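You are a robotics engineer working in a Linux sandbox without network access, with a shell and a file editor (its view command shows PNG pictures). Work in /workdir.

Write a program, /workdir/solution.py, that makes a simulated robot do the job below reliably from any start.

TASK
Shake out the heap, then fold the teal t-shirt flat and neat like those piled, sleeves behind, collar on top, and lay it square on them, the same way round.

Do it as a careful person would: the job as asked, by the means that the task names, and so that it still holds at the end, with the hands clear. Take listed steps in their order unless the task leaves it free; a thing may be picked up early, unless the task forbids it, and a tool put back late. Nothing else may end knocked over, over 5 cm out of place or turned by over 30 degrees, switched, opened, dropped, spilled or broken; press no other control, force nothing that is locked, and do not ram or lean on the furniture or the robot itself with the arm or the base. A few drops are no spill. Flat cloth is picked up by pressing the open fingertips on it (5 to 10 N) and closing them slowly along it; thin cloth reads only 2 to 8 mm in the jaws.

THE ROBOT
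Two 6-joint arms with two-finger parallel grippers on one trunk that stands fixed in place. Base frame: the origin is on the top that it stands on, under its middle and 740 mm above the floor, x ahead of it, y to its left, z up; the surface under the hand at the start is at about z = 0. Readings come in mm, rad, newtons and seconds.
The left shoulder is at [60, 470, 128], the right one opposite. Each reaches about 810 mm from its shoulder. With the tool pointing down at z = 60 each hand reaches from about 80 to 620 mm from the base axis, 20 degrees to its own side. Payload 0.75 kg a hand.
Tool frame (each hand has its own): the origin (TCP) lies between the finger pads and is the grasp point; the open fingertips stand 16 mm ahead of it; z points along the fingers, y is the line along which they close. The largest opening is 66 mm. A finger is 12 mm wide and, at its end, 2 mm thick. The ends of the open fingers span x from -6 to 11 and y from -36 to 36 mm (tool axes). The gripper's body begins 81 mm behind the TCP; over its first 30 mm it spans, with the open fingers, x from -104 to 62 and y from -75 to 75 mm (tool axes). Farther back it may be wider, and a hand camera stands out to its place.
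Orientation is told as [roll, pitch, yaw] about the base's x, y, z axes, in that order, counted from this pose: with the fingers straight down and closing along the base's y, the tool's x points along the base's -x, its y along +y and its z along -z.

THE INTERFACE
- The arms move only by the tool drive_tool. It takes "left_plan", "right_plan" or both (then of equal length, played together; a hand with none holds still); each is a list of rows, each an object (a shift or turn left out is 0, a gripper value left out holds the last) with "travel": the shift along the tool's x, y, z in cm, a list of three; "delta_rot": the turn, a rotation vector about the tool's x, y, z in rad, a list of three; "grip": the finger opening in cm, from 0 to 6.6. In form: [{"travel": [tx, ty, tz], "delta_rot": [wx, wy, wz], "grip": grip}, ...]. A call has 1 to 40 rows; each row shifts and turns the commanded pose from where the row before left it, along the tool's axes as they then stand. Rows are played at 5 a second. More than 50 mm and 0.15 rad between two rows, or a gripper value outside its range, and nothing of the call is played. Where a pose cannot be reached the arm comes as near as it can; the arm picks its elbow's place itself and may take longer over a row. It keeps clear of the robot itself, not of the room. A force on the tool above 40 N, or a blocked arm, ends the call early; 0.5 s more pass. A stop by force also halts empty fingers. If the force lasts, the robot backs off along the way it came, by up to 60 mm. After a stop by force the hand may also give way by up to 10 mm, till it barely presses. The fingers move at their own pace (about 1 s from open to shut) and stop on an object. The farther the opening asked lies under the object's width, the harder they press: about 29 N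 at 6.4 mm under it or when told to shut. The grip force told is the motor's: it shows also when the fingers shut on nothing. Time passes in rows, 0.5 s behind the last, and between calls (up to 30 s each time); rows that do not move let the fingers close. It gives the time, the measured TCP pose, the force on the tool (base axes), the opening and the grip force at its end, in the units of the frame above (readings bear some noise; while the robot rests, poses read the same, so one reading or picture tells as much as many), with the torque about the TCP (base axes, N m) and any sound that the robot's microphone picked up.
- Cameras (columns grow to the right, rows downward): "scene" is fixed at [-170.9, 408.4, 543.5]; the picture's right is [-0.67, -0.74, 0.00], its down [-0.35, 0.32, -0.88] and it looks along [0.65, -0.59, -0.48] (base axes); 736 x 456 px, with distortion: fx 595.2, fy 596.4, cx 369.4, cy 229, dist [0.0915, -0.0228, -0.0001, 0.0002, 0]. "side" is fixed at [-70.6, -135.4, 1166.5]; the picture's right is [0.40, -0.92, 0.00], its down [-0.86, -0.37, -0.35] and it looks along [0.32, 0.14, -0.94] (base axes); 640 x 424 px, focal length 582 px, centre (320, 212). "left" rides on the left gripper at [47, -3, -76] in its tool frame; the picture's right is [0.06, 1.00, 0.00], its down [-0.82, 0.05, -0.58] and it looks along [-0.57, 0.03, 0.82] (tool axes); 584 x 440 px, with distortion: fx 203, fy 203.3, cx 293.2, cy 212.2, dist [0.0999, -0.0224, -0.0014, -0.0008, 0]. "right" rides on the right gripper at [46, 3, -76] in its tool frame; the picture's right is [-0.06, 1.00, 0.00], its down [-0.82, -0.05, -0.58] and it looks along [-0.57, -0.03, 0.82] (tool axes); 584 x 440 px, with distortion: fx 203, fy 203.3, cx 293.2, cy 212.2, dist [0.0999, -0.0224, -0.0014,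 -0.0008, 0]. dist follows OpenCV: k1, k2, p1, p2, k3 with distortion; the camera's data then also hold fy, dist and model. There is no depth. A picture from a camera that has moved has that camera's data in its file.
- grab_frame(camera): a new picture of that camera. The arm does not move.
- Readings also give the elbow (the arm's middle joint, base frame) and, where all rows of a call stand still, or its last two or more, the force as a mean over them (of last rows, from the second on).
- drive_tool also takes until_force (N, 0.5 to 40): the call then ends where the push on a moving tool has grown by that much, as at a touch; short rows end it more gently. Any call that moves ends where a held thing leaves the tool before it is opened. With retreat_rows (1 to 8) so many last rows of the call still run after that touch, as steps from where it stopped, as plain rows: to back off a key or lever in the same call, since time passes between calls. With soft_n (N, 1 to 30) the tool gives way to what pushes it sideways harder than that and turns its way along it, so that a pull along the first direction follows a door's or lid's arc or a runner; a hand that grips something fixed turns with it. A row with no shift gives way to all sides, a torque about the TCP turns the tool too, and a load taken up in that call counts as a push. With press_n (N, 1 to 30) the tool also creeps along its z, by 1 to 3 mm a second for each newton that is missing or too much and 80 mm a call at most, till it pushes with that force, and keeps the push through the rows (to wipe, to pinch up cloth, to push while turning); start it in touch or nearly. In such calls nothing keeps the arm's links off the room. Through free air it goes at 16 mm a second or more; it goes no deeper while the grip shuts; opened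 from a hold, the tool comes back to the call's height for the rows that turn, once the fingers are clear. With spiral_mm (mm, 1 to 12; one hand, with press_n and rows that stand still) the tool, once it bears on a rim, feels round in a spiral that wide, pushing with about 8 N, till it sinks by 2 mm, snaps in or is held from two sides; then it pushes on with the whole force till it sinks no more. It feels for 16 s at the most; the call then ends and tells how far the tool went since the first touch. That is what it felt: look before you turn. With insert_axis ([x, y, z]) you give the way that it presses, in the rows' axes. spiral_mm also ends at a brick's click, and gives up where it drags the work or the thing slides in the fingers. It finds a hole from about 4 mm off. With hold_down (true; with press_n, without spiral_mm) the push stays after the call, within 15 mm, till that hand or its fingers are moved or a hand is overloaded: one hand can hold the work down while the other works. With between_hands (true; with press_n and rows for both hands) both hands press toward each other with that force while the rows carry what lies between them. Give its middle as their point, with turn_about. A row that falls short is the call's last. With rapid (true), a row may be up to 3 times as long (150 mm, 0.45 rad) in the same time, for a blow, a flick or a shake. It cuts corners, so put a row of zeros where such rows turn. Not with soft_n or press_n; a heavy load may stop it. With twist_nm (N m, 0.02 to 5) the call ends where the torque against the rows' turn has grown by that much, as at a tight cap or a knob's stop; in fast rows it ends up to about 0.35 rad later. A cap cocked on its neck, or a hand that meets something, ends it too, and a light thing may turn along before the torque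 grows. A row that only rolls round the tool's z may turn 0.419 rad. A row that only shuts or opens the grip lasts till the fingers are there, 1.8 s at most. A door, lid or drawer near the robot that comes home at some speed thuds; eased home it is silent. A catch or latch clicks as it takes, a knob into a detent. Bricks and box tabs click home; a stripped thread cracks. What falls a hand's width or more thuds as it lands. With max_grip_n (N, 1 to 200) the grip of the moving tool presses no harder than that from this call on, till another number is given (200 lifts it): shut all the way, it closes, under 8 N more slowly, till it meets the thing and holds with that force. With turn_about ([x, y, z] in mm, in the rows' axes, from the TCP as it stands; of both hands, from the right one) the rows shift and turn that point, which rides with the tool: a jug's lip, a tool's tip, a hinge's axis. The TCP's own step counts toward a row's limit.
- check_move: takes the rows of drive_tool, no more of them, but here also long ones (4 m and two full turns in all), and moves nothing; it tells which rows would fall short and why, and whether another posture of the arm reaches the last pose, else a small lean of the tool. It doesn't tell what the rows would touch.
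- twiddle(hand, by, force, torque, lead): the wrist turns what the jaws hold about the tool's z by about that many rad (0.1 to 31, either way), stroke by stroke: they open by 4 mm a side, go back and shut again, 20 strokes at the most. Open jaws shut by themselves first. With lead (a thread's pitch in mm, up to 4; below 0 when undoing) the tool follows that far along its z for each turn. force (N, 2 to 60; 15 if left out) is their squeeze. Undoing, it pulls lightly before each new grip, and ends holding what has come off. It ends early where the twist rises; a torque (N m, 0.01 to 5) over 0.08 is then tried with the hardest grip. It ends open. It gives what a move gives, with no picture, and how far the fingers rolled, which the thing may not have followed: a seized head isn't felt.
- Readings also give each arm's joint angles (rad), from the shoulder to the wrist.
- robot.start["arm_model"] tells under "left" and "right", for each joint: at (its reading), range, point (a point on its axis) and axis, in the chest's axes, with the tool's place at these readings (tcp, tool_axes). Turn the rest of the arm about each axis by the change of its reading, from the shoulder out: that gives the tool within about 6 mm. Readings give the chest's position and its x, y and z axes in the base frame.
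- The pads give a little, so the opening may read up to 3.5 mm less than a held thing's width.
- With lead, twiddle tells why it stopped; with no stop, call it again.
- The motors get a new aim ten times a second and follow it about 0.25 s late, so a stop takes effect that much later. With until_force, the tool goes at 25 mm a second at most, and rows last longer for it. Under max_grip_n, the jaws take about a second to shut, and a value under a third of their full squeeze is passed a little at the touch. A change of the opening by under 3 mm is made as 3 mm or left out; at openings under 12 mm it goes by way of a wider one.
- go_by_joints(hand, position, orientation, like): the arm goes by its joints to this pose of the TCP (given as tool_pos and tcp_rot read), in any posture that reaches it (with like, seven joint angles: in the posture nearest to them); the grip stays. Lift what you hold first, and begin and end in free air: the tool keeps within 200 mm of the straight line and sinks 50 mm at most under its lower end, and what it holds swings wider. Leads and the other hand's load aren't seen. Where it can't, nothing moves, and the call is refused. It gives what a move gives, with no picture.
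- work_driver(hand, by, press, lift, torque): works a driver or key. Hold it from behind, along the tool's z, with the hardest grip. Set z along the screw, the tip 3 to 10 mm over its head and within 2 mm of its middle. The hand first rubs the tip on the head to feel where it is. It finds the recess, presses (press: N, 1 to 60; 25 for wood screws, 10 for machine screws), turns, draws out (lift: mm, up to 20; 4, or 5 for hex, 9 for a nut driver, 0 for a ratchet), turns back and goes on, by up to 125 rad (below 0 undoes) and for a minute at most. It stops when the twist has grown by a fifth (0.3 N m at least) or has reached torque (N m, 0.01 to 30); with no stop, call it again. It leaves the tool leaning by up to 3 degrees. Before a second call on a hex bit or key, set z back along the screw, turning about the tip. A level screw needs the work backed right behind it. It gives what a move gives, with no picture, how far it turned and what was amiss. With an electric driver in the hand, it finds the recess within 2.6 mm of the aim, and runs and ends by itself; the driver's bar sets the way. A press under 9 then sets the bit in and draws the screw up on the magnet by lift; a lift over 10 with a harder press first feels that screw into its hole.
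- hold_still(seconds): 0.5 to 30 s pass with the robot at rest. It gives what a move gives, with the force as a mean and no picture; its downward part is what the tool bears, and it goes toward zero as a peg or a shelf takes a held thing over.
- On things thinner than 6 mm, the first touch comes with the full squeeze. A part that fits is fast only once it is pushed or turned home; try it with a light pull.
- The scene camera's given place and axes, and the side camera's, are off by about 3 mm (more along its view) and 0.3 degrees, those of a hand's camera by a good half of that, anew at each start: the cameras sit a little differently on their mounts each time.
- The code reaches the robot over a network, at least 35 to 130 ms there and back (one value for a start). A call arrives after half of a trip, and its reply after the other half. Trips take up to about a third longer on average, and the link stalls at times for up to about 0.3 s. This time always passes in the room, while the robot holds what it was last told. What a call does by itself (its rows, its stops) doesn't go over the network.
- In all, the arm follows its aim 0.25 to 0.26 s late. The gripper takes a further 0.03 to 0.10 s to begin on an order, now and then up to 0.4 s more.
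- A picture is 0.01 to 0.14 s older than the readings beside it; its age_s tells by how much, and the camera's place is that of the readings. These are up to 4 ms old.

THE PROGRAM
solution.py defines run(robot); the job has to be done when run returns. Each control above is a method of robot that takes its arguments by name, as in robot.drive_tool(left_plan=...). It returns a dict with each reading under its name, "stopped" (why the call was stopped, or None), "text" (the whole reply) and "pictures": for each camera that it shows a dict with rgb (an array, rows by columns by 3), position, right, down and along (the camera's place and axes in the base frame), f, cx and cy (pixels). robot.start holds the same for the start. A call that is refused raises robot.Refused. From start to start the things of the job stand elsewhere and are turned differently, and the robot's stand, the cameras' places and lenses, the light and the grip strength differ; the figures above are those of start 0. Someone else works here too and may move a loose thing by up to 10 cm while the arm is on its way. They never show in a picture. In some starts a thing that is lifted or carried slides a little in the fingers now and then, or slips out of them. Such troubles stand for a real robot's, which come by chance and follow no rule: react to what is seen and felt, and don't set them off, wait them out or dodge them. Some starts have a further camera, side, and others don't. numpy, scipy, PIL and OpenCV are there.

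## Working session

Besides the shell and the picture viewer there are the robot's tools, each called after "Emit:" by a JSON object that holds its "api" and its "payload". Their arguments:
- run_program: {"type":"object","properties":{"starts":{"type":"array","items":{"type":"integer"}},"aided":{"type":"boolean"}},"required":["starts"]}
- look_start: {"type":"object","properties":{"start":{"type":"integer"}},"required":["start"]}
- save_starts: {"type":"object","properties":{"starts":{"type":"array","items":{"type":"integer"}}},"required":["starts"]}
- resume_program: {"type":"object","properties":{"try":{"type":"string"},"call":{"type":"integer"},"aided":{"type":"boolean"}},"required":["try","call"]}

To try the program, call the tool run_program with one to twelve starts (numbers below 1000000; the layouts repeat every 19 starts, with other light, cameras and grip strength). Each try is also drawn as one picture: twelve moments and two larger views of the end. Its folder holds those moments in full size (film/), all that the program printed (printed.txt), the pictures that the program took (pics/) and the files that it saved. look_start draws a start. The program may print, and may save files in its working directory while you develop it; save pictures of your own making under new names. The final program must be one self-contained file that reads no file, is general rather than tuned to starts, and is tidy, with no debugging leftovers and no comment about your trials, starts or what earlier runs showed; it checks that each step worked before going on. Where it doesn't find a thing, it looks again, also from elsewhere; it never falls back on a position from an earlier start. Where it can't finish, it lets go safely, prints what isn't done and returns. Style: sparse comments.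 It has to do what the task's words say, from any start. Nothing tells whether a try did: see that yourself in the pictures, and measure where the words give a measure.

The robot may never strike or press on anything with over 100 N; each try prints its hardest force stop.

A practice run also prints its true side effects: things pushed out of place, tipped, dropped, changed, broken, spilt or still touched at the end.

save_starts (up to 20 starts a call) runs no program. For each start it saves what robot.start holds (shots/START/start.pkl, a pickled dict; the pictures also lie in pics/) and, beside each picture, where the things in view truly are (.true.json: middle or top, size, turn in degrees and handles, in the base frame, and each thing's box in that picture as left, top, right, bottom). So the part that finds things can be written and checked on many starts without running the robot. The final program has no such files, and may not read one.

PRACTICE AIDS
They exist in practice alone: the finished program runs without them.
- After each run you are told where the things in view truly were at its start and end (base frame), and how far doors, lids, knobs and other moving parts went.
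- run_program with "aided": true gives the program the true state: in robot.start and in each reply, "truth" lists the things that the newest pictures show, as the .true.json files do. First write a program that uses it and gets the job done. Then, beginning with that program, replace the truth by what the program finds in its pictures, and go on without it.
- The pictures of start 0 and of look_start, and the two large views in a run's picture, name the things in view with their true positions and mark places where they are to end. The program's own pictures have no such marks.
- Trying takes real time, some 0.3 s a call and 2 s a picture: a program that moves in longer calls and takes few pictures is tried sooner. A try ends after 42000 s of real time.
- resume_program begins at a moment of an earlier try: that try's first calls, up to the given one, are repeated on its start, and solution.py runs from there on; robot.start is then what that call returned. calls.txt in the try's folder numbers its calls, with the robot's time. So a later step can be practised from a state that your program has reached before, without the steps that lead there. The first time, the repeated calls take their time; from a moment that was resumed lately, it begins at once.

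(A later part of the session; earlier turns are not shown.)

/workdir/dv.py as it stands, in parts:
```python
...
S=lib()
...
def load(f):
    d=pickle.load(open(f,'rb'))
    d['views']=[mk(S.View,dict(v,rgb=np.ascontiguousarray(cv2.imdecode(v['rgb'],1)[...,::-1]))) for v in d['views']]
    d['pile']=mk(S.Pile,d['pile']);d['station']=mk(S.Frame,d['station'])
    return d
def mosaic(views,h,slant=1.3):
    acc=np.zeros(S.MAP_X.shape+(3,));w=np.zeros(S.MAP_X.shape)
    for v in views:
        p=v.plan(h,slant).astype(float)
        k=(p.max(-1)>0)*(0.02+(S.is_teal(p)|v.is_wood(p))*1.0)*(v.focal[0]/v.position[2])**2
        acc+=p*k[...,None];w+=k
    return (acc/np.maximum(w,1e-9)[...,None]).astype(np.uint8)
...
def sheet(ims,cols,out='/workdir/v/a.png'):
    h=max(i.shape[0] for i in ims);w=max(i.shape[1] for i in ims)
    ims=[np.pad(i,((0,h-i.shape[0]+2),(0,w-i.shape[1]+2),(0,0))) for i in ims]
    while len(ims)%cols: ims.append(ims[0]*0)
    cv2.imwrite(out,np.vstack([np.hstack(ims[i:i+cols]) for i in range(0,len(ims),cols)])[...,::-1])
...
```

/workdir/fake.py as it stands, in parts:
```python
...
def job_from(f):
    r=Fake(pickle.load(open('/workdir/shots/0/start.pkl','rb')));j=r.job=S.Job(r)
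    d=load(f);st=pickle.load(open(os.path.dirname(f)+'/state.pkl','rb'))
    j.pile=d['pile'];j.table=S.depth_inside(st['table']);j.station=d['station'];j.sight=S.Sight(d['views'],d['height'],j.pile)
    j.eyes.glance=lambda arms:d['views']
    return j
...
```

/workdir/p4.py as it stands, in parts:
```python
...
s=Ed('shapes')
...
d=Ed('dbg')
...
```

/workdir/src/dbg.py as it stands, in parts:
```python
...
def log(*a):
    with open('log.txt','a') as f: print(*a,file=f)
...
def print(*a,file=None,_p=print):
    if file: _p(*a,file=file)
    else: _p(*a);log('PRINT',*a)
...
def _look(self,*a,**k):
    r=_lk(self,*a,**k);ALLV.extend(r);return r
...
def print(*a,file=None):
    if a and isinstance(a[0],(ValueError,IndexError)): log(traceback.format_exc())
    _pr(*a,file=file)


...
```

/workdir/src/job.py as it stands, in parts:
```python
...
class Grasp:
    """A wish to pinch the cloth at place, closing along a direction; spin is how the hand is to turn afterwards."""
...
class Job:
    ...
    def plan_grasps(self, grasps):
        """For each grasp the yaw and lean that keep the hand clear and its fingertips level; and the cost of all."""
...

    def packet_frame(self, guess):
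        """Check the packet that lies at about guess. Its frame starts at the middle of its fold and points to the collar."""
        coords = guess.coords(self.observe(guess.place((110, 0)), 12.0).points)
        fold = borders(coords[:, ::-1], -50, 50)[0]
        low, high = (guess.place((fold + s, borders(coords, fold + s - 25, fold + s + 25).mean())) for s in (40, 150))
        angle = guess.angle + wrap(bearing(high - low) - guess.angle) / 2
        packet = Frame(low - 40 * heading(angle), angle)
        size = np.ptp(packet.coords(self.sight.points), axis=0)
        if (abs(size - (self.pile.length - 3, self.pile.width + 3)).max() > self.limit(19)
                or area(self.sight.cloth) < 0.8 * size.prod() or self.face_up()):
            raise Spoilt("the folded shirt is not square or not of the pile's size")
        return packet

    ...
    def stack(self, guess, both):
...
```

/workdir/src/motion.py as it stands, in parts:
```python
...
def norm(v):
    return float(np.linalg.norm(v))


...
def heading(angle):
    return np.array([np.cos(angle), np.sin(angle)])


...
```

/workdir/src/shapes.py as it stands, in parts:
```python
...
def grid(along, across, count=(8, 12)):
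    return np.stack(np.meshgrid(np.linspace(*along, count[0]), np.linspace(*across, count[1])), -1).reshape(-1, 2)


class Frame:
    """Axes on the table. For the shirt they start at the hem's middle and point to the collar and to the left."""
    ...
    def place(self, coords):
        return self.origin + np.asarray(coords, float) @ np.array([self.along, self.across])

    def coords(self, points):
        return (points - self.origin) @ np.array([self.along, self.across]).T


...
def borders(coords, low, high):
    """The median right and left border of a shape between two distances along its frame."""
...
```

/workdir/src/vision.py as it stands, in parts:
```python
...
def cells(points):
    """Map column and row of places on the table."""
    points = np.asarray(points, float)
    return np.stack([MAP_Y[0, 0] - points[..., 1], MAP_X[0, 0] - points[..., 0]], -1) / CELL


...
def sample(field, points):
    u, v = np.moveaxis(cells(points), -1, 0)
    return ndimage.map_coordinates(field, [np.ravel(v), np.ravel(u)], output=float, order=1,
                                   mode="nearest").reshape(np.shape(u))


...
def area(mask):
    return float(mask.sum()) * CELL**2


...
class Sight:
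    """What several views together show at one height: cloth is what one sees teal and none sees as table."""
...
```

View /workdir/v/a.png

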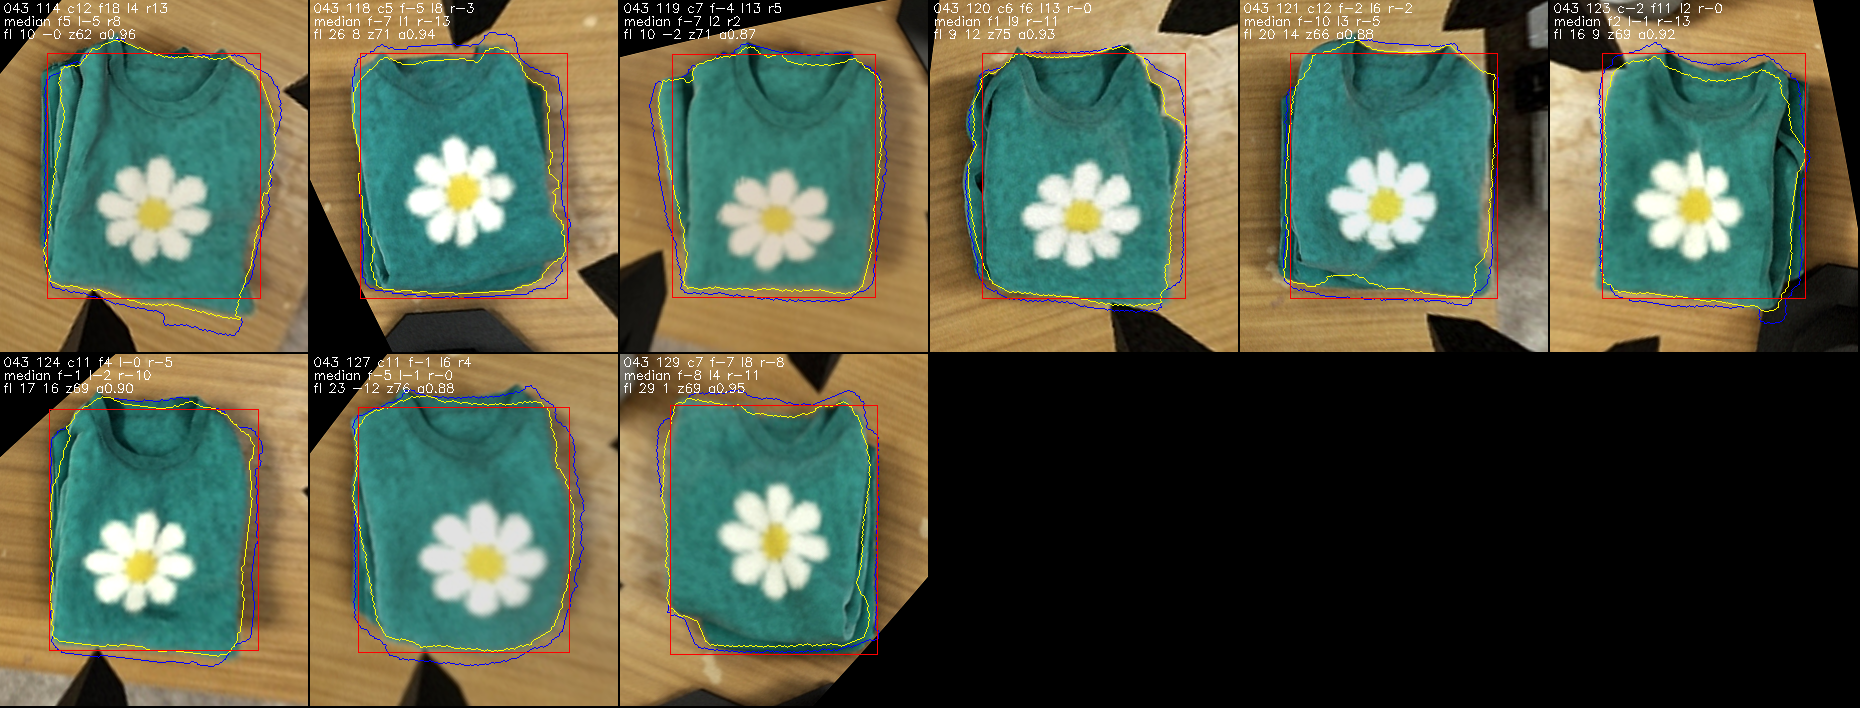

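```bash
cd /workdir; grep -E "^(> (spread|pinch|lay_flat|turn_over|lay_from|fold_sides|pull_out)|  SETBACK|  dump .* look)" runs/043_start134/log.txt | sed -n '/dump 15/,$p' | cut -c1-170; echo; grep -E "^(> (spread|pinch|lay_flat|turn_over|lay_from|fold_sides|pull_out)|  SETBACK|  dump .* look)" runs/043_start117/log.txt | cut -c1-170
```

```text
  dump 15 look calls 136
> spread call 136 [None]
> pinch call 136 [{left:G([139.2  52. ],-126,sp -1.5), right:G([ 436.2 -164.3],-126,sp -1.5)}]
  dump 16 look calls 159
> spread call 159 [Frame([221.9 116.9],-123.6)]
> pinch call 159 [{left:G([ 225.6 -282.6],76,sp 1.3), right:G([ -27.7 -220.5],76,sp 1.3)}]
  dump 17 look calls 181
> lay_flat call 181 [{left:G([413.7 -53.7],-150,sp 0.0), right:G([ 318.8 -295.7],120,sp 0.0)}]
> pinch call 181 [{left:G([413.7 -53.7],-150,sp -0.1), right:G([ 318.8 -295.7],120,sp -0.1)}]
  dump 18 look calls 200
> turn_over call 200 [{left:G([129.8  82. ],-68,sp 0.0), right:G([  18.3 -173.9],22,sp 0.0)}]
> pinch call 200 [{left:G([129.8  82. ],-68,sp 0.9), right:G([  18.3 -173.9],22,sp 0.9)}]
  dump 19 look calls 217
> lay_flat call 217 [{left:G([418.4  48.2],-135,sp 0.0), right:G([112.6  35.4],-45,sp 0.0)}]
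> pinch call 217 [{left:G([418.4  48.2],-135,sp 1.0), right:G([112.6  35.4],-45,sp 1.0)}]
  dump 20 look calls 239
> lay_flat call 239 [{left:G([148.   99.3],-68,sp 0.0), right:G([  25.  -153.3],22,sp 0.0)}]
> pinch call 239 [{left:G([148.   99.3],-68,sp -0.1), right:G([  25.  -153.3],22,sp -0.1)}]
  dump 21 look calls 258
> lay_flat call 258 [{left:G([139.1  94.1],-67,sp 0.0), right:G([  12.7 -166.2],23,sp 0.0)}]
> pinch call 258 [{left:G([139.1  94.1],-67,sp -0.1), right:G([  12.7 -166.2],23,sp -0.1)}]
  dump 22 look calls 277
> spread call 277 [Frame([36.   1.3],-21.7)]
> pinch call 277 [{left:G([443.2  33.2],158,sp -0.1), right:G([ 302.8 -307.8],158,sp -0.1)}]
  SETBACK spread a hand has no cloth
> lay_from call 287 [right]
  dump 23 look calls 294
> spread call 294 [None]
> pinch call 294 [{left:G([372.7   2.1],133,sp 0.3), right:G([ 131.8 -223. ],133,sp 0.3)}]
  dump 24 look calls 315
> spread call 315 [None]
> pinch call 315 [{left:G([ 297.7 -139.3],108,sp 0.7), right:G([ -19.4 -242. ],108,sp 0.7)}]
  SETBACK pinch the shirt has been moved
  dump 25 look calls 327
> spread call 327 [Frame([ 154.  -157.4],91.4)]
> pinch call 327 [{left:G([294.2  90.4],102,sp 0.8), right:G([119.5  53.7],102,sp 0.8)}]
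  SETBACK spread stopped in row 2 (left hand): the held thing left the tool
> lay_from call 340 [right]
  dump 26 look calls 348
> spread call 348 [None]
> pinch call 348 [{left:G([259.    8.6],153,sp -0.1), right:G([ 151.9 -205. ],153,sp -0.1)}]
  dump 27 look calls 370
> spread call 370 [Frame([ 96.5 165.4],-99.8)]
> pinch call 370 [{left:G([ 234.2 -212.1],81,sp 1.2), right:G([   6.5 -174.8],81,sp 1.2)}]
  dump 28 look calls 390
> spread call 390 [Frame([-118.9   83.3],-58.3)]
> pinch call 390 [{left:G([ 234.3 -110. ],126,sp 0.4), right:G([  44.4 -249.5],126,sp 0.4)}]
  dump 29 look calls 411
> spread call 411 [None]
> pinch call 411 [{left:G([365.3 -26.4],115,sp 0.6), right:G([  -1.1 -199.5],115,sp 0.6)}]
  dump 30 look calls 434
> lay_flat call 434 [{left:G([408.5 -81. ],180,sp 0.0), right:G([ 195.1 -284.8],90,sp 0.0)}]
> pinch call 434 [{left:G([408.5 -81. ],180,sp 0.3), right:G([ 195.1 -284.8],90,sp 0.3)}]

  dump 3 look calls 39
> spread call 39 [None]
> pinch call 39 [{left:G([273.8  21.5],166,sp -0.5), right:G([ 219.3 -202.2],166,sp -0.5)}]
  dump 4 look calls 62
> lay_flat call 62 [{left:G([382.6 -59.2],-175,sp 0.0), right:G([ 213.6 -288.9],95,sp 0.0)}]
> pinch call 62 [{left:G([364.8 -83.4],-175,sp -0.1), right:G([ 213.6 -288.9],95,sp -0.1)}]
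  dump 5 look calls 81
> lay_flat call 81 [{left:G([192.6  46.7],-89,sp 0.0), right:G([   3.5 -144.9],1,sp 0.0)}]
> pinch call 81 [{left:G([192.6  46.7],-89,sp 0.0), right:G([   3.5 -144.9],1,sp 0.0)}]
  dump 6 look calls 100
> lay_flat call 100 [{left:G([203.6  76.8],-91,sp 0.0), right:G([  -8.6 -124.1],-1,sp 0.0)}]
> pinch call 100 [{left:G([203.6  76.8],-91,sp 0.1), right:G([  -8.6 -124.1],-1,sp 0.1)}]
  dump 7 look calls 119
> spread call 119 [Frame([ 52.6 -15.3],-34.1)]
> pinch call 119 [{left:G([429.  -91.7],146,sp -0.2), right:G([ 241.8 -372.5],146,sp -0.2)}]
  dump 8 look calls 141
> lay_flat call 141 [{left:G([ 422.7 -115. ],-180,sp 0.0), right:G([ 214.4 -312.8],90,sp 0.0)}]
> pinch call 141 [{left:G([ 422.7 -115. ],-180,sp 0.0), right:G([ 214.4 -312.8],90,sp 0.0)}]
  dump 9 look calls 161
> fold_sides call 161 [Frame([ 95.6 -15.3],-43.2)]
> pinch call 161 [{right:G([446.7 -97. ],-132,sp 0.0)}]
  dump 13 look calls 189
> pinch call 189 [{left:G([223.9  45.3],-165,sp 0.2)}]
  dump 14 look calls 206
> pinch call 206 [{right:G([ 203.1 -347.8],44,sp -0.0)}]
  dump 17 look calls 231
> pinch call 231 [{right:G([  53.3 -166. ],82,sp 0.0)}]
  dump 18 look calls 243
  SETBACK strip_frame the sides are not folded evenly
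  dump 19 look calls 248
> spread call 248 [None]
> pinch call 248 [{left:G([154.3  11.5],-126,sp -1.7), right:G([ 422.2 -184. ],-126,sp -1.7)}]
  dump 20 look calls 275
> spread call 275 [Frame([247.3 105.5],-113.1)]
> pinch call 275 [{left:G([ 108.1 -289. ],-96,sp -2.2), right:G([ 298.  -309.2],-96,sp -2.2)}]
  SETBACK pinch a hand has no cloth
  dump 21 look calls 310
> spread call 310 [Frame([231.9  89.4],-111.5)]
> pinch call 310 [{left:G([202.5  84.9],-167,sp -1.0), right:G([ 290.7 -311.6],-167,sp -1.0)}]
  dump 22 look calls 333
> spread call 333 [Frame([ 237.  -190.3],113.0)]
> pinch call 333 [{left:G([279.1 118.9],168,sp -0.6), right:G([ 209.2 -211.4],168,sp -0.6)}]
  dump 23 look calls 361
> spread call 361 [None]
> pinch call 361 [{left:G([251.7 100.5],166,sp -0.5), right:G([ 157.7 -273.8],166,sp -0.5)}]
  dump 24 look calls 391
> spread call 391 [Frame([ 200.4 -150.5],131.7)]
> pinch call 391 [{left:G([182.5 174.6],-174,sp -0.9), right:G([ 215.1 -132. ],-174,sp -0.9)}]
  SETBACK spread stopped in row 2 (left hand): the held thing left the tool
> lay_from call 408 [right]
  dump 25 look calls 417
> spread call 417 [None]
> pinch call 417 [{left:G([286.3  27.6],141,sp -0.1), right:G([  76.7 -229.4],141,sp -0.1)}]
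  SETBACK spread stopped in row 2 (left hand): the held thing left the tool
> lay_from call 434 [right]
  dump 26 look calls 443
> spread call 443 [None]
> pinch call 443 [{left:G([318.8  14.2],138,sp -0.0), right:G([  94.4 -232.7],138,sp -0.0)}]
  dump 27 look calls 470
> spread call 470 [Frame([302.8 -62.5],-179.6)]
> pinch call 470 [{left:G([311.1 -71.6],112,sp 0.4), right:G([  -7.1 -202.9],112,sp 0.4)}]
  dump 28 look calls 492
> spread call 492 [None]
> pinch call 492 [{left:G([319.3 -64.1],119,sp 0.3), right:G([  32.  -223.3],119,sp 0.3)}]
  dump 29 look calls 515
> lay_flat call 515 [{left:G([312.7  67. ],-156,sp 0.0), right:G([ 240.9 -191. ],114,sp 0.0)}]
> pinch call 515 [{left:G([307.4  47.8],-156,sp -0.5), right:G([ 240.9 -191. ],114,sp -0.5)}]
```

```bash
cd /workdir; cat > sft.py <<'E'
import glob,re,sys,numpy as np
def nums(t): return [float(x) for x in re.findall(r'-?\d+\.?\d*',t)]
for r in sorted(f for a in sys.argv[1:] for f in glob.glob('runs/'+a)):
    st=int(r.split('start')[1]);L=open(r+'/log.txt').read().split('\n');n=0
    for i,l in enumerate(L):
        if l.startswith('pile Pile'): s=nums(l.split('station')[1]);o=np.array(s[:2]);a=np.radians(s[2]);R=np.array([[np.cos(a),np.sin(a)],[-np.sin(a),np.cos(a)]]);p=R@(np.array(nums(l)[:2])-o)
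        if l.startswith('> lay_flat'):
            A=[np.array(nums(x)[:2]) for x in l.split('G(')[1:]]
            q=next((x for x in L[i:i+40] if x.startswith('> pinch')),None)
            if not q: continue
            B=[np.array(nums(x)[:2]) for x in q.split('G(')[1:]];n+=1
            sh=[round(np.linalg.norm(x-y)) for x,y in zip(A,B)]
            if n==1 or max(sh): print(r[5:],'L',st%19,'#',n,[(R@(x-o)).round().tolist() for x in A],'w',round(np.linalg.norm(A[0]-A[1])),'shift',sh,'pile',p.round())
E
python sft.py '039*' '042*' '043*' | sort -k3,3n -s
```

```text
039_start95 L 0 # 1 [[263.0, 149.0], [253.0, -154.0]] w 303 shift [0, 0] pile [376. 345.]
043_start114 L 0 # 1 [[271.0, 147.0], [263.0, -144.0]] w 291 shift [0, 0] pile [370. 346.]
039_start115 L 1 # 1 [[242.0, 161.0], [241.0, -137.0]] w 298 shift [0, 0] pile [324. 352.]
043_start134 L 1 # 1 [[262.0, 155.0], [273.0, -134.0]] w 289 shift [0, 0] pile [314. 355.]
039_start97 L 2 # 1 [[248.0, 154.0], [259.0, -131.0]] w 285 shift [0, 0] pile [269. 367.]
039_start98 L 3 # 1 [[250.0, 193.0], [280.0, -89.0]] w 284 shift [40, 0] pile [169. 308.]
039_start98 L 3 # 2 [[275.0, 178.0], [286.0, -108.0]] w 286 shift [20, 0] pile [169. 308.]
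039_start98 L 3 # 6 [[243.0, 171.0], [317.0, -79.0]] w 261 shift [20, 0] pile [169. 308.]
042_start22 L 3 # 1 [[258.0, 202.0], [279.0, -93.0]] w 296 shift [50, 0] pile [171. 310.]
042_start22 L 3 # 2 [[280.0, 200.0], [305.0, -88.0]] w 289 shift [30, 0] pile [171. 310.]
042_start3 L 3 # 1 [[295.0, 188.0], [306.0, -108.0]] w 296 shift [0, 0] pile [169. 311.]
042_start41 L 3 # 1 [[302.0, 185.0], [297.0, -110.0]] w 295 shift [0, 0] pile [172. 309.]
042_start60 L 3 # 1 [[309.0, 185.0], [303.0, -111.0]] w 297 shift [0, 0] pile [171. 311.]
042_start79 L 3 # 1 [[330.0, 166.0], [302.0, -134.0]] w 302 shift [0, 0] pile [175. 314.]
042_start98 L 3 # 1 [[298.0, 189.0], [293.0, -113.0]] w 301 shift [0, 0] pile [172. 310.]
043_start117 L 3 # 1 [[243.0, 178.0], [279.0, -105.0]] w 285 shift [30, 0] pile [171. 311.]
043_start117 L 3 # 5 [[106.0, 221.0], [232.0, -15.0]] w 268 shift [20, 0] pile [171. 311.]
039_start99 L 4 # 1 [[243.0, 130.0], [230.0, -154.0]] w 285 shift [0, 0] pile [ 253. -473.]
043_start118 L 4 # 1 [[284.0, 149.0], [287.0, -140.0]] w 289 shift [0, 0] pile [ 253. -469.]
039_start100 L 5 # 1 [[294.0, 136.0], [254.0, -160.0]] w 299 shift [0, 0] pile [191. 310.]
043_start119 L 5 # 1 [[254.0, 157.0], [275.0, -132.0]] w 290 shift [0, 0] pile [191. 306.]
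042_start44 L 6 # 1 [[268.0, 192.0], [294.0, -108.0]] w 301 shift [0, 0] pile [120. 307.]
042_start6 L 6 # 1 [[264.0, 185.0], [286.0, -110.0]] w 295 shift [0, 0] pile [112. 308.]
042_start63 L 6 # 1 [[236.0, 205.0], [291.0, -91.0]] w 301 shift [0, 0] pile [110. 309.]
043_start120 L 6 # 1 [[208.0, 190.0], [288.0, -90.0]] w 292 shift [0, 0] pile [108. 307.]
039_start102 L 7 # 1 [[258.0, 152.0], [253.0, -138.0]] w 290 shift [0, 0] pile [383. 336.]
043_start121 L 7 # 1 [[282.0, 143.0], [274.0, -145.0]] w 288 shift [0, 0] pile [369. 344.]
043_start123 L 9 # 1 [[271.0, 120.0], [235.0, -158.0]] w 280 shift [0, 0] pile [-53. 304.]
039_start105 L 10 # 1 [[299.0, 128.0], [261.0, -165.0]] w 295 shift [0, 0] pile [263. 373.]
043_start124 L 10 # 1 [[238.0, 183.0], [273.0, -113.0]] w 299 shift [0, 0] pile [271. 369.]
039_start106 L 11 # 1 [[255.0, 163.0], [264.0, -136.0]] w 299 shift [0, 0] pile [294. 388.]
042_start13 L 13 # 1 [[297.0, 177.0], [294.0, -123.0]] w 300 shift [0, 0] pile [127. 290.]
042_start51 L 13 # 1 [[254.0, 190.0], [279.0, -105.0]] w 296 shift [0, 0] pile [128. 291.]
042_start70 L 13 # 1 [[255.0, 196.0], [274.0, -105.0]] w 301 shift [0, 0] pile [130. 294.]
043_start127 L 13 # 1 [[276.0, 197.0], [300.0, -103.0]] w 301 shift [0, 0] pile [147. 304.]
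043_start128 L 14 # 1 [[247.0, 151.0], [277.0, -136.0]] w 289 shift [0, 0] pile [255. 406.]
039_start110 L 15 # 1 [[262.0, 107.0], [214.0, -160.0]] w 271 shift [0, 0] pile [-208.  304.]
043_start129 L 15 # 1 [[269.0, 113.0], [225.0, -159.0]] w 275 shift [0, 0] pile [-205.  317.]
039_start111 L 16 # 1 [[263.0, 125.0], [271.0, -141.0]] w 266 shift [0, 0] pile [212. 348.]
039_start113 L 18 # 1 [[278.0, 147.0], [266.0, -143.0]] w 291 shift [0, 0] pile [136. 298.]
```

```bash
cd /workdir; cat adv.py | head -60; grep -A14 "^> lay_flat call 62" runs/043_start117/log.txt | cut -c1-200; grep "^pile" runs/043_start117/log.txt | cut -c1-140
```

```text
"""dry run of advance on dumped states. adv.py zoom cols run..."""
from fake import *
import re
from multiprocessing import Pool
Fake.Refused=KeyError
z=float(sys.argv[1]);cols=int(sys.argv[2])
def nums(t): return [float(x) for x in re.findall(r'-?\d+\.?\d*',t)]
class Stop(Exception): pass
def one(a):
    f,acts,held,lays=a;j=job_from(f);s=j.sight;j.observe=lambda *a:s
    j.released=held if held is not None else list(j.station.place([(25,146),(25,-146)]));j.lays=lays
    m=s.points.mean(0) if len(s.points) else np.array([250,0]);fit=300
    c=Canvas(mosaic([v for v in s.views if v.focal[0]<260],3.),(m[0]-fit,m[0]+fit,m[1]-fit,m[1]+fit),z)
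    for p in j.released: c.dot(p,(0,0,255))
    def pinch(g):
        for x in g.values(): c.dot(x.place,(255,0,0))
        raise Stop
    j.pinch=pinch
    try: j.advance();what='none'
    except (Stop,S.Setback) as e: what=[x.name for x in traceback.extract_tb(e.__traceback__)][2]+' '+str(e)
    c.text(f[14:-9]+' was '+' '.join(acts[:1]));c.text(what,1);return c.im
jobs=[]
for r in [f[5:] for a in sys.argv[3:] for f in sorted(glob.glob('runs/'+a))]:
    last=None;prev=None;go=None;lays=0
    for l in open(f'runs/{r}/log.txt'):
        if l.startswith('  go') and '| l' in l and '| r' in l and prev=='spread' and ' o 4' in l: go=[np.array(nums(x)[:2]) for x in l.split('|')[1:]]
        if l.startswith('  dump') and ' look ' in l:
            last=[f'runs/{r}/{int(l.split()[1]):02d}_look.pkl',[],go,lays]
            if prev=='spread' and go or prev=='lay_flat': jobs.append(last)
            prev=go=None
        m=re.match(r'> (spread|lay_flat|turn_over|pull_out|fold_sides|take_off|lay_from)',l)
        if m and last: last[1].append(m[1]);prev=m[1];lays=lays+1 if prev=='lay_flat' else 0
sheet(Pool(2).map(one,jobs),cols)
> lay_flat call 62 [{left:G([382.6 -59.2],-175,sp 0.0), right:G([ 213.6 -288.9],95,sp 0.0)}]
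< plan_grasps [{left:{yaw:-1.48, lean:[0. 0.], grip:45.00}}, 306.10]
< plan_grasps [{left:{yaw:-1.48, lean:[0. 0.], grip:45.00}}, 299.59]
< plan_grasps [{left:{yaw:-1.22, lean:[0. 0.], grip:45.00}}, 285.78]
< plan_grasps [{left:{yaw:-1.75, lean:[0.1 0.5], grip:45.00}}, 84.59]
< plan_grasps [{right:{yaw:0.09, lean:[0. 0.], grip:45.00}}, 5.06]
> pinch call 62 [{left:G([364.8 -83.4],-175,sp -0.1), right:G([ 213.6 -288.9],95,sp -0.1)}]
< plan_grasps [{left:{yaw:-1.75, lean:[0.1 0.5], grip:45.00}, right:{yaw:0.09, lean:[0. 0.], grip:45.00}}, 89.65]
  reg 72(7,4.3) 79(10,5.6)
  go 63 t98 real 598  | l [365. -83. 135.] e [ -1.   3. -11.] F [-7. 16. -2.] o 44.7 | r [ 214. -289.  135.] e [-2. -0.  1.] F [1. 1. 4.] o 45.1
  reg - -
  go 67 t100 real 604  | l [365. -83.  40.] e [ 0.  2. -9.] F [-10.  22.  -1.] o 44.7 | r [ 214. -289.   40.] e [-3. -1.  0.] F [1. 1. 5.] o 45.1
  go 68 t101 real 620  | l [365. -83.   1.] e [ 0. -1.  7.] F [-0.  1. 10.] o 44.4 | r [ 214. -289.    3.] e [1. 1. 0.] F [1. 2. 4.] o 45.1
  go 69 t102 real 630  | r [ 214. -289.    2.] e [1. 0. 0.] F [-5. -4. 10.] o 45.1
  go 70 t104 real 668  | l [365. -83.  -6.] e [-5. -4.  7.] F [  5. -11.  12.] o 2.2 | r [ 214. -289.    2.] e [2. 2. 0.] F [-2. -1.  6.] o 2.6
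pile Pile([421.7  86.9],-71.5,225x190x37,fl [436.3  47.8]) station Frame([ 83.4 -20.5],-43.6) (array([ 0.3,  0.3, -0.6, -0.5,  0.4, -1.7]), 
```

```bash
cd /workdir; sed -n 1,60p fake.py; cat > fr.py <<'E'
from fake import *
for f in sys.argv[1:]:
    j=job_from('runs/'+f+'/04_look.pkl');st=j.station
    print(f,st.origin,np.degrees(st.angle))
    for arm in j.arms:
        print(arm.name,'  v:',*['%4d'%v for v in range(230,80,-20)])
        for s in range(390,190,-20):
            print('%8d'%s,*['%4d'%min(j.plan_grasps({arm:S.Grasp(st.place((s,v*arm.side)),S.heading(st.angle+np.pi+arm.side*np.pi/4),leeway=0.8)})[1],999) for v in range(230,80,-20)], '  edge %.0f'%S.sample(j.table,st.place((s,150*arm.side))))
E
python fr.py 043_start117 043_start120 043_start127
```

```text
"""dry run of single steps on dumped states with an ideal robot"""
from dv import *
import traceback
class Fake:
    def __init__(s,start): s.start=start;s.job=None
    def drive_tool(s,**k):
        r=dict(s.start,stopped=None,text='')
        for a in s.job.arms:
            tip,ax=a.command
            r[a.name+'_tool_pos']=tip-S.TIP*ax[:,2];r[a.name+'_tcp_rot']=S.Rot.from_matrix(ax@S.FINGERS_DOWN).as_euler('xyz')
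            r[a.name+'_opening']=a.grip or 3.;r[a.name+'_wrist_force']=[0,0,12]
        return r
    go_by_joints=drive_tool
def job_from(f):
    r=Fake(pickle.load(open('/workdir/shots/0/start.pkl','rb')));j=r.job=S.Job(r)
    d=load(f);st=pickle.load(open(os.path.dirname(f)+'/state.pkl','rb'))
    j.pile=d['pile'];j.table=S.depth_inside(st['table']);j.station=d['station'];j.sight=S.Sight(d['views'],d['height'],j.pile)
    j.eyes.glance=lambda arms:d['views']
    return j
if __name__=='__main__':
    np.set_printoptions(precision=1,suppress=True)
    for f in [f for a in sys.argv[1:] for f in sorted(glob.glob('runs/'+a+'*.pkl'))]:
        j=job_from(f);j.plan_station();pg=j.plan_grasps;costs=[]
        def spy(g): r=pg(g);costs.append(round(r[1]) if r[0] else -1);return r
        j.plan_grasps=spy
        try:
            j.observe();hem=j.find_hem();fr=j.shirt_frame()
            what='flat' if fr else 'hem' if hem else 'spread'
            j.lay_flat(hem) if hem else j.spread()
            print(f[9:-4],what,'ok',costs)
        except S.Setback as e: print(f[9:-4],what,e,costs,[x.name for x in traceback.extract_tb(e.__traceback__)][1:4])
043_start117 [ 83.38076046 -20.52520024] -43.631201099718076
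left   v:  230  210  190  170  150  130  110   90
     390  293   75   41   49   77  277  310  404   edge -9
     370  320  304  112   67   29   24   41   68   edge 10
     350  286  290  291  115   77   46   18   20   edge 30
     330   59   65   78   94   76   44   19   18   edge 50
     310  265   40   36   40   46   37   18   16   edge 70
     290  299  276   66   27   20   16   15   15   edge 90
     270  315  305  286  264   42   14   14   13   edge 110
     250   11   11  309  296   87   16   12   11   edge 130
     230    9   10   10   10   72   12    9   10   edge 150
     210    4    5    5   90   41    6    7    8   edge 170
right   v:  230  210  190  170  150  130  110   90
     390   15    8    6    1    1    2    2    2   edge -16
     370   40    9    9    2    2    2    2    2   edge 3
     350  271   22   10    2    2    3    3    3   edge 23
     330  300   43   10    3    3    3    3    3   edge 43
     310  318   61   12    6    4    4    4    4   edge 63
     290  325   65   18   12    4    4    4    4   edge 83
     270  324   65   18   10    5    5    5    5   edge 103
     250  310   52   19   11    6    5    5    5   edge 123
     230  296   40   19   11    6    6    6    6   edge 143
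     210   72   30   20    9    7    6    6    6   edge 163
043_start120 [ 39.348025   -51.32846453] -35.074483828042496
left   v:  230  210  190  170  150  130  110   90
     390   16   18   17   16   14   13   11   25   edge 26
     370   16   16   15   14   13   11   10    8   edge 46
     350   15   14   13   12   11   10    9    7   edge 66
     330   13   12   12   11   10    9    8    6   edge 85
     310   10   11   10   10    9    8    7    7   edge 105
     290    8    8    9    9    8    7    6    7   edge 125
     270    4    5    6    6    7    6    7    8   edge 145
     250    2    2    3    4    4    5    6    6   edge 164
     230   19    2    2    1    2    3    4    4   edge 184
     210  254   34   15    1    1    1    2    2   edge 204
right   v:  230  210  190  170  150  130  110   90
     390    8    7    0    0    0    1    1    1   edge -26
     370    7    7    7    1    1    1    1    2   edge -7
     350   34    8    8    1    1    2    2    2   edge 13
     330  273   24    9    9    2    2    2    2   edge 32
     310  305   57   12   10    3    3    3    3   edge 52
     290  334  278   23   11    3    3    3    3   edge 72
     270  351  294   35   11    4    4    4    4   edge 91
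     250  356  297   38   12    4    4    4    4   edge 111
     230  352  294   36   18    6    5    5    5   edge 131
     210  339  281   34   19    6    6    5    5   edge 150
043_start127 [ 41.45093614 -48.73853111] -35.70990934500502
left   v:  230  210  190  170  150  130  110   90
     390   15   19   27   28   18   14   12   30   edge 37
     370   18   23   24   38   23   12   11    9   edge 57
     350   16   19   30   33   19   11   10    8   edge 76
     330   14   13   12   16   11   10    8    7   edge 96
     310   32   42   29   10    9    8    7    6   edge 116
     290  278  283   65    9    8    8    7    7   edge 136
     270    6    7   65    7    7    7    6    7   edge 155
     250    2    3   60    4    5    6    6    6   edge 175
     230    2    2   50    1    2    3    4    4   edge 195
     210    2    2   46    1    1    1    2    3   edge 215
right   v:  230  210  190  170  150  130  110   90
     390    8    7    0    0    0    1    1    1   edge -9
     370   12    7    8    1    1    1    1    2   edge 10
     350   40    8    8    1    1    2    2    2   edge 29
     330  278   28    9    9    2    2    2    3   edge 49
     310  309  259   15   10    3    3    3    3   edge 69
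     290  336  279   23   11    3    3    3    3   edge 89
     270  353  294   35   11    4    4    4    4   edge 108
     250  355  297   38   12    5    5    5    4   edge 122
     230  348  291   36   18    5    5    5    5   edge 132
     210  335  278   30   19    6    6    6    5   edge 144
```

```bash
cd /workdir; cat > ls_.py <<'E'
"""statistics of the lays that were folded"""
from dv import *
import re
from multiprocessing import Pool
def nums(t): return [float(x) for x in re.findall(r'-?\d+\.?\d*',t)]
def one(a):
    f,fr,out=a;d=load(f);s=S.Sight(d['views'],d['height'],d['pile']);c=fr.coords(s.points)
    w=[np.ptp(S.borders(c,x-15,x+15)) for x in (30,100,170,225)]
    sl=S.borders(c,300,330)
    m=mosaic([v for v in d['views'] if v.focal[0]<260],d['height'])
    g=np.log(m[...,1].astype(np.float32)+5);dog=cv2.GaussianBlur(g,(0,0),1.5)-cv2.GaussianBlur(g,(0,0),6)
    v=S.sample(dog,fr.place(S.grid((30,300),(-125,125),(100,100))))
    sv=np.stack(np.meshgrid(np.arange(475,-45,-2.6),np.arange(265,-265,-2.6),indexing='ij'),-1)
    im=cv2.remap(m,S.cells(fr.place(sv)).astype(np.float32),None,cv2.INTER_CUBIC)
    t=[f[5:8]+'/'+f[14:-9]+' '+' '.join(out),'A%.0f w%s'%(S.area(s.cloth)/1000,' '.join('%.0f'%x for x in w)),'sl %.0f %.0f r%.1f'%(sl[1],-sl[0],100*v.std())]
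    for i,x in enumerate(t): cv2.putText(im,x,(3,12+13*i),0,.4,(255,255,255),1)
    return im
jobs=[]
for r in sorted(f for a in sys.argv[1:] for f in glob.glob('runs/'+a)):
    out=None
    for l in open(r+'/log.txt'):
        if l.startswith('  dump') and ' look ' in l: last=f'{r}/{int(l.split()[1]):02d}_look.pkl'
        if l.startswith('> fold_sides'):
            n=nums(l.split('Frame')[1]);out=[];jobs.append((last,S.Frame(n[:2],np.radians(n[2])),out))
        if out is not None:
            if l.startswith('  SETBACK') and l.split()[1] in('strip_frame','packet_frame'): out.append('X'+l.split()[1][:5])
            if l.startswith('< faults'): out.append('OK' if '[]' in l else 'Xfin')
def two(i): return one(jobs[i])
sheet(Pool(2).map(two,range(len(jobs))),9)
E
python ls_.py '039*' '043*' '038*'
```

```text
(no output)
```

View /workdir/v/a.png

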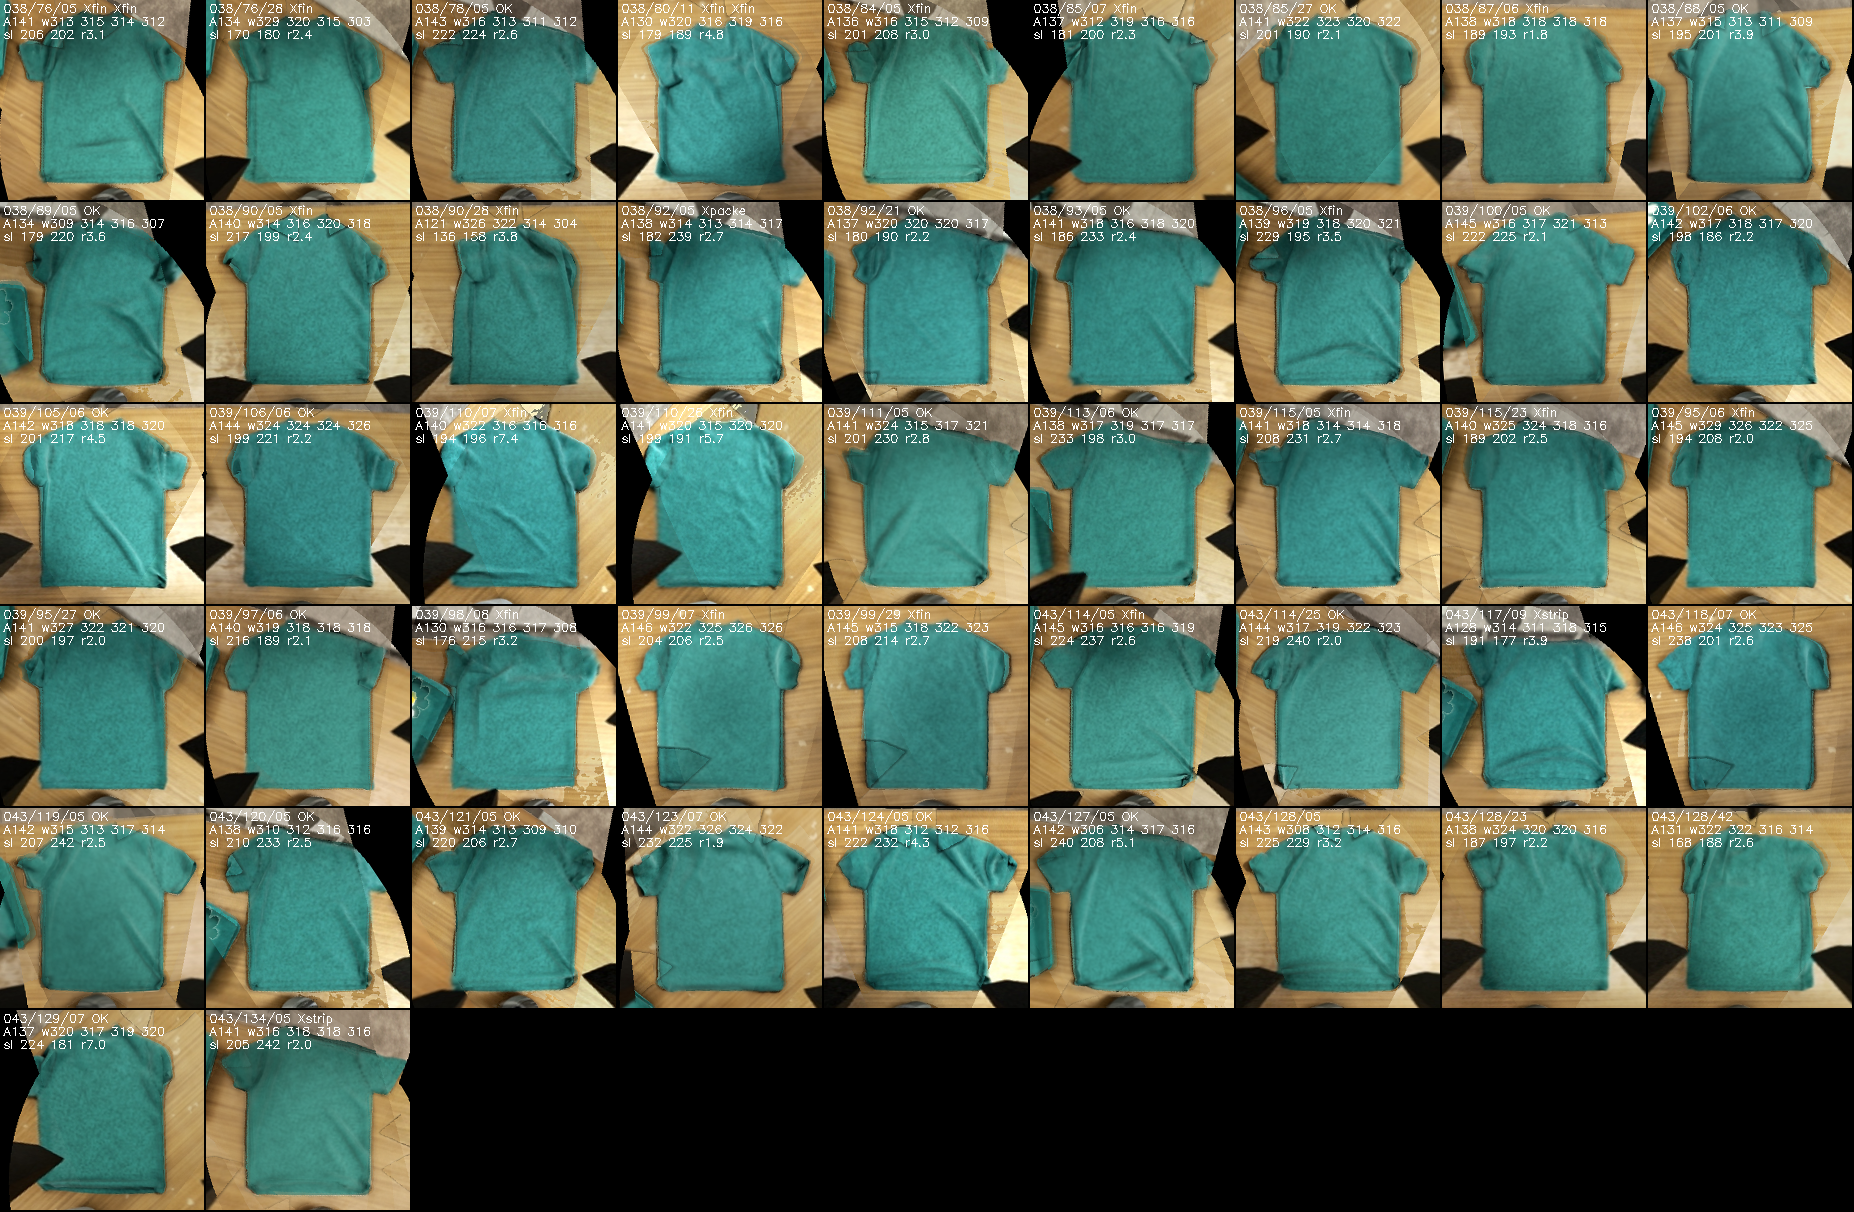

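```bash
cd /workdir; for d in runs/042*; do echo $d $(( ${d##*start} % 19 )) $(grep -E "^< (observe|shirt_frame|covers)" $d/log.txt | sed -e 's/< observe Sight(/A/' -e 's/,white.*//' -e 's/< shirt_frame.*/F/' -e 's/< covers //' | tr '\n' ' '); done
```

```text
runs/042_start13 13 A30460 A84620 A138620 F True True A143940 F True True A143168 F True True A131472 F True True A144196 F True True A145320 F True True A137260 F True True A145536 F True True A149460
runs/042_start22 3 A30236 A83308 A122876 A94052 A116836 A119276 A135812 F True True A136572 F True True A125488 F True True A138532 F True True A137332
runs/042_start3 3 A29636 A89816 A116180 F True False A136500 F True True A139124 F True True A118956 F True False A137328 F True True A137352 F True True A113132 F True False A140684 F True True A139688
runs/042_start41 3 A30388 A92868 A128288 F True True A117008 F False False A139420 F True True A141416 F True True A123184 F False False A141856 F True True A140304 F True True A121296 F True False A143300
runs/042_start44 6 A29704 A84172 A140640 F True True A142596 F True True A144872 F True True A144060 F True True A144768 F True True A143928 F True True A144216 F True True A143828 F True True A142288
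runs/042_start51 13 A30656 A81212 A137156 F True True A140104 F True True A145184 F True True A147528 F True True A144300 F True True A139280 F True True A147264 F True True A137844 A143424
runs/042_start6 6 A29548 A84372 A135068 F True True A137800 F True True A137952 F True True A141152 F True True A137772 F True True A138872 F True True A135476 F True True A138052 F True True A137984
runs/042_start60 3 A30148 A91540 A128044 F True False A137424 F True True A139028 F True True A134436 F True True A140716 F True True A138484 F True True A130556 F True False A140360 F True True A141140
runs/042_start63 6 A30728 A84884 A129004 F True True A138104 F True True A142084 F True True A143764 F True True A142212 F True True A142584 F True True A145208 F True True A142424 F True True A143520
runs/042_start70 13 A30676 A78212 A139344 F True True A146660 F True True A146972 F True True A148856 F True True A146224 F True True A149112 F True True A137976 F True True A147280 A148172
runs/042_start79 3 A30224 A93516 A126692 F True False A136180 F True True A118216 F True False A137760 F True True A137860 F True True A120228 F True False A138388 F True True A139020 F True True A121876
runs/042_start98 3 A30200 A82944 A123600 F True False A130296 F True True A138072 F True True A140628 F True True A137372 F True True A139060 F True True A140228 F True True A124112 F True False A140148
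```

```bash
cd /workdir; cat > cx.py <<'E'
import glob,re,sys
for r in sorted(f for a in sys.argv[1:] for f in glob.glob('runs/'+a)):
    out=[];cur=None
    for l in open(r+'/log.txt'):
        if l.startswith('> fold_sleeve'): cur=[];out.append(cur)
        if l.startswith('< carry_over') and cur==[]: cur.append(l.split()[2][0])
        if l.startswith('< crease_excess'): cur.append(round(float(l.split()[2])))
    print(r[5:],'L',int(r.split('start')[1])%19,*out)
E
python cx.py '038*' '039*' '043*'
```

```text
038_start76 L 0 ['l', 16, 8, 2] ['r', 6, 4, 0] ['l', 19, 5, 1] ['r', 8, 4, -2]
038_start78 L 2 ['r', -3] ['r', -1]
038_start80 L 4 ['l', 9, 5, 1] ['r', 7, 6, 3]
038_start84 L 8 ['r', 19, 8, -2] ['r', 4, 4, 4, 0]
038_start85 L 9 ['l', 6, 5, 3] ['r', 7, 3] ['l', 7, 7, 3] ['r', -8]
038_start87 L 11 ['l', -3] ['r', 1]
038_start88 L 12 ['l', 10, 10, 2] ['r', 20, 18, 11, -1]
038_start89 L 13 ['r', 15, 3, 1] ['r', -5]
038_start90 L 14 ['l', 10, 8, 2] ['r', 10, 6, 2] ['l', 22, 6, 0] ['r', 18, -2]
038_start92 L 16 ['r', 20, 2] ['r', -3] ['r', 5, 6, 6, 4, 0] ['r', 2]
038_start93 L 17 ['r', 20, 11, 2] ['r', 1]
038_start96 L 1 ['r', 9, 3] ['r', -6]
039_start100 L 5 ['l', -5] ['r', 3, 3, 1]
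039_start102 L 7 ['l', 3, 1] ['r', 0]
039_start105 L 10 ['l', 16, 8, -1] ['r', 4, 4, 4, 0]
039_start106 L 11 ['l', -2] ['r', 0]
039_start110 L 15 ['l', 5, 3, -1] ['r', -6] ['l', 4, 4, 0] ['r', -8]
039_start111 L 16 ['r', 19, 15, 7, -1] ['r', 4, 2]
039_start113 L 18 ['r', 5, 4, 0] ['r', -9]
039_start115 L 1 ['r', 15, 7, 2] ['r', 2] ['r', 11, 1] ['r', 3, 3, 4, 5, 1]
039_start95 L 0 ['l', 7, 5, -1] ['r', 4, 5, 3, 1] ['l', 15, 7, 3, 1] ['r', 2]
039_start97 L 2 ['r', -19] ['r', -4]
039_start98 L 3 ['r', 52, 36, 11, 13] ['r', 7, 4, 0]
039_start99 L 4 ['l', 1] ['r', 3, 3, 1] ['l', 4, 2] ['r', 0]
043_start114 L 0 ['l', 8, 2] ['r', 8, 2] ['l', 18, 4, 0] ['r', 2]
043_start117 L 3 ['r', 4, 4, 0] ['r', 10, -2]
043_start118 L 4 ['l', 4, 6, 4, 2] ['r', 6, 2]
043_start119 L 5 ['l', -2] ['r', 1]
043_start120 L 6 ['r', -8] ['r', -9]
043_start121 L 7 ['l', 12, 2] ['r', 12, 10, 2]
043_start123 L 9 ['l', 4, 6, 0] ['r', 3, 1]
043_start124 L 10 ['l', 13, 4, 3] ['r', 17, 1]
043_start127 L 13 ['r', 33, 17, 11] ['r', 19, 7, 3, 5, 3, 1]
043_start128 L 14 ['l', 15, 4, 0] ['r', 17, 3, 1] ['l', 13, 5, 1] ['r', 13, 3, 3, 1] ['l', 13, -1] ['r', 31, 19, 10, 11]
043_start129 L 15 ['l', 16, 3] ['r', 6, 3]
043_start134 L 1 ['r', 15, 7, 1] ['r', 14, 8, 6, 1]
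```

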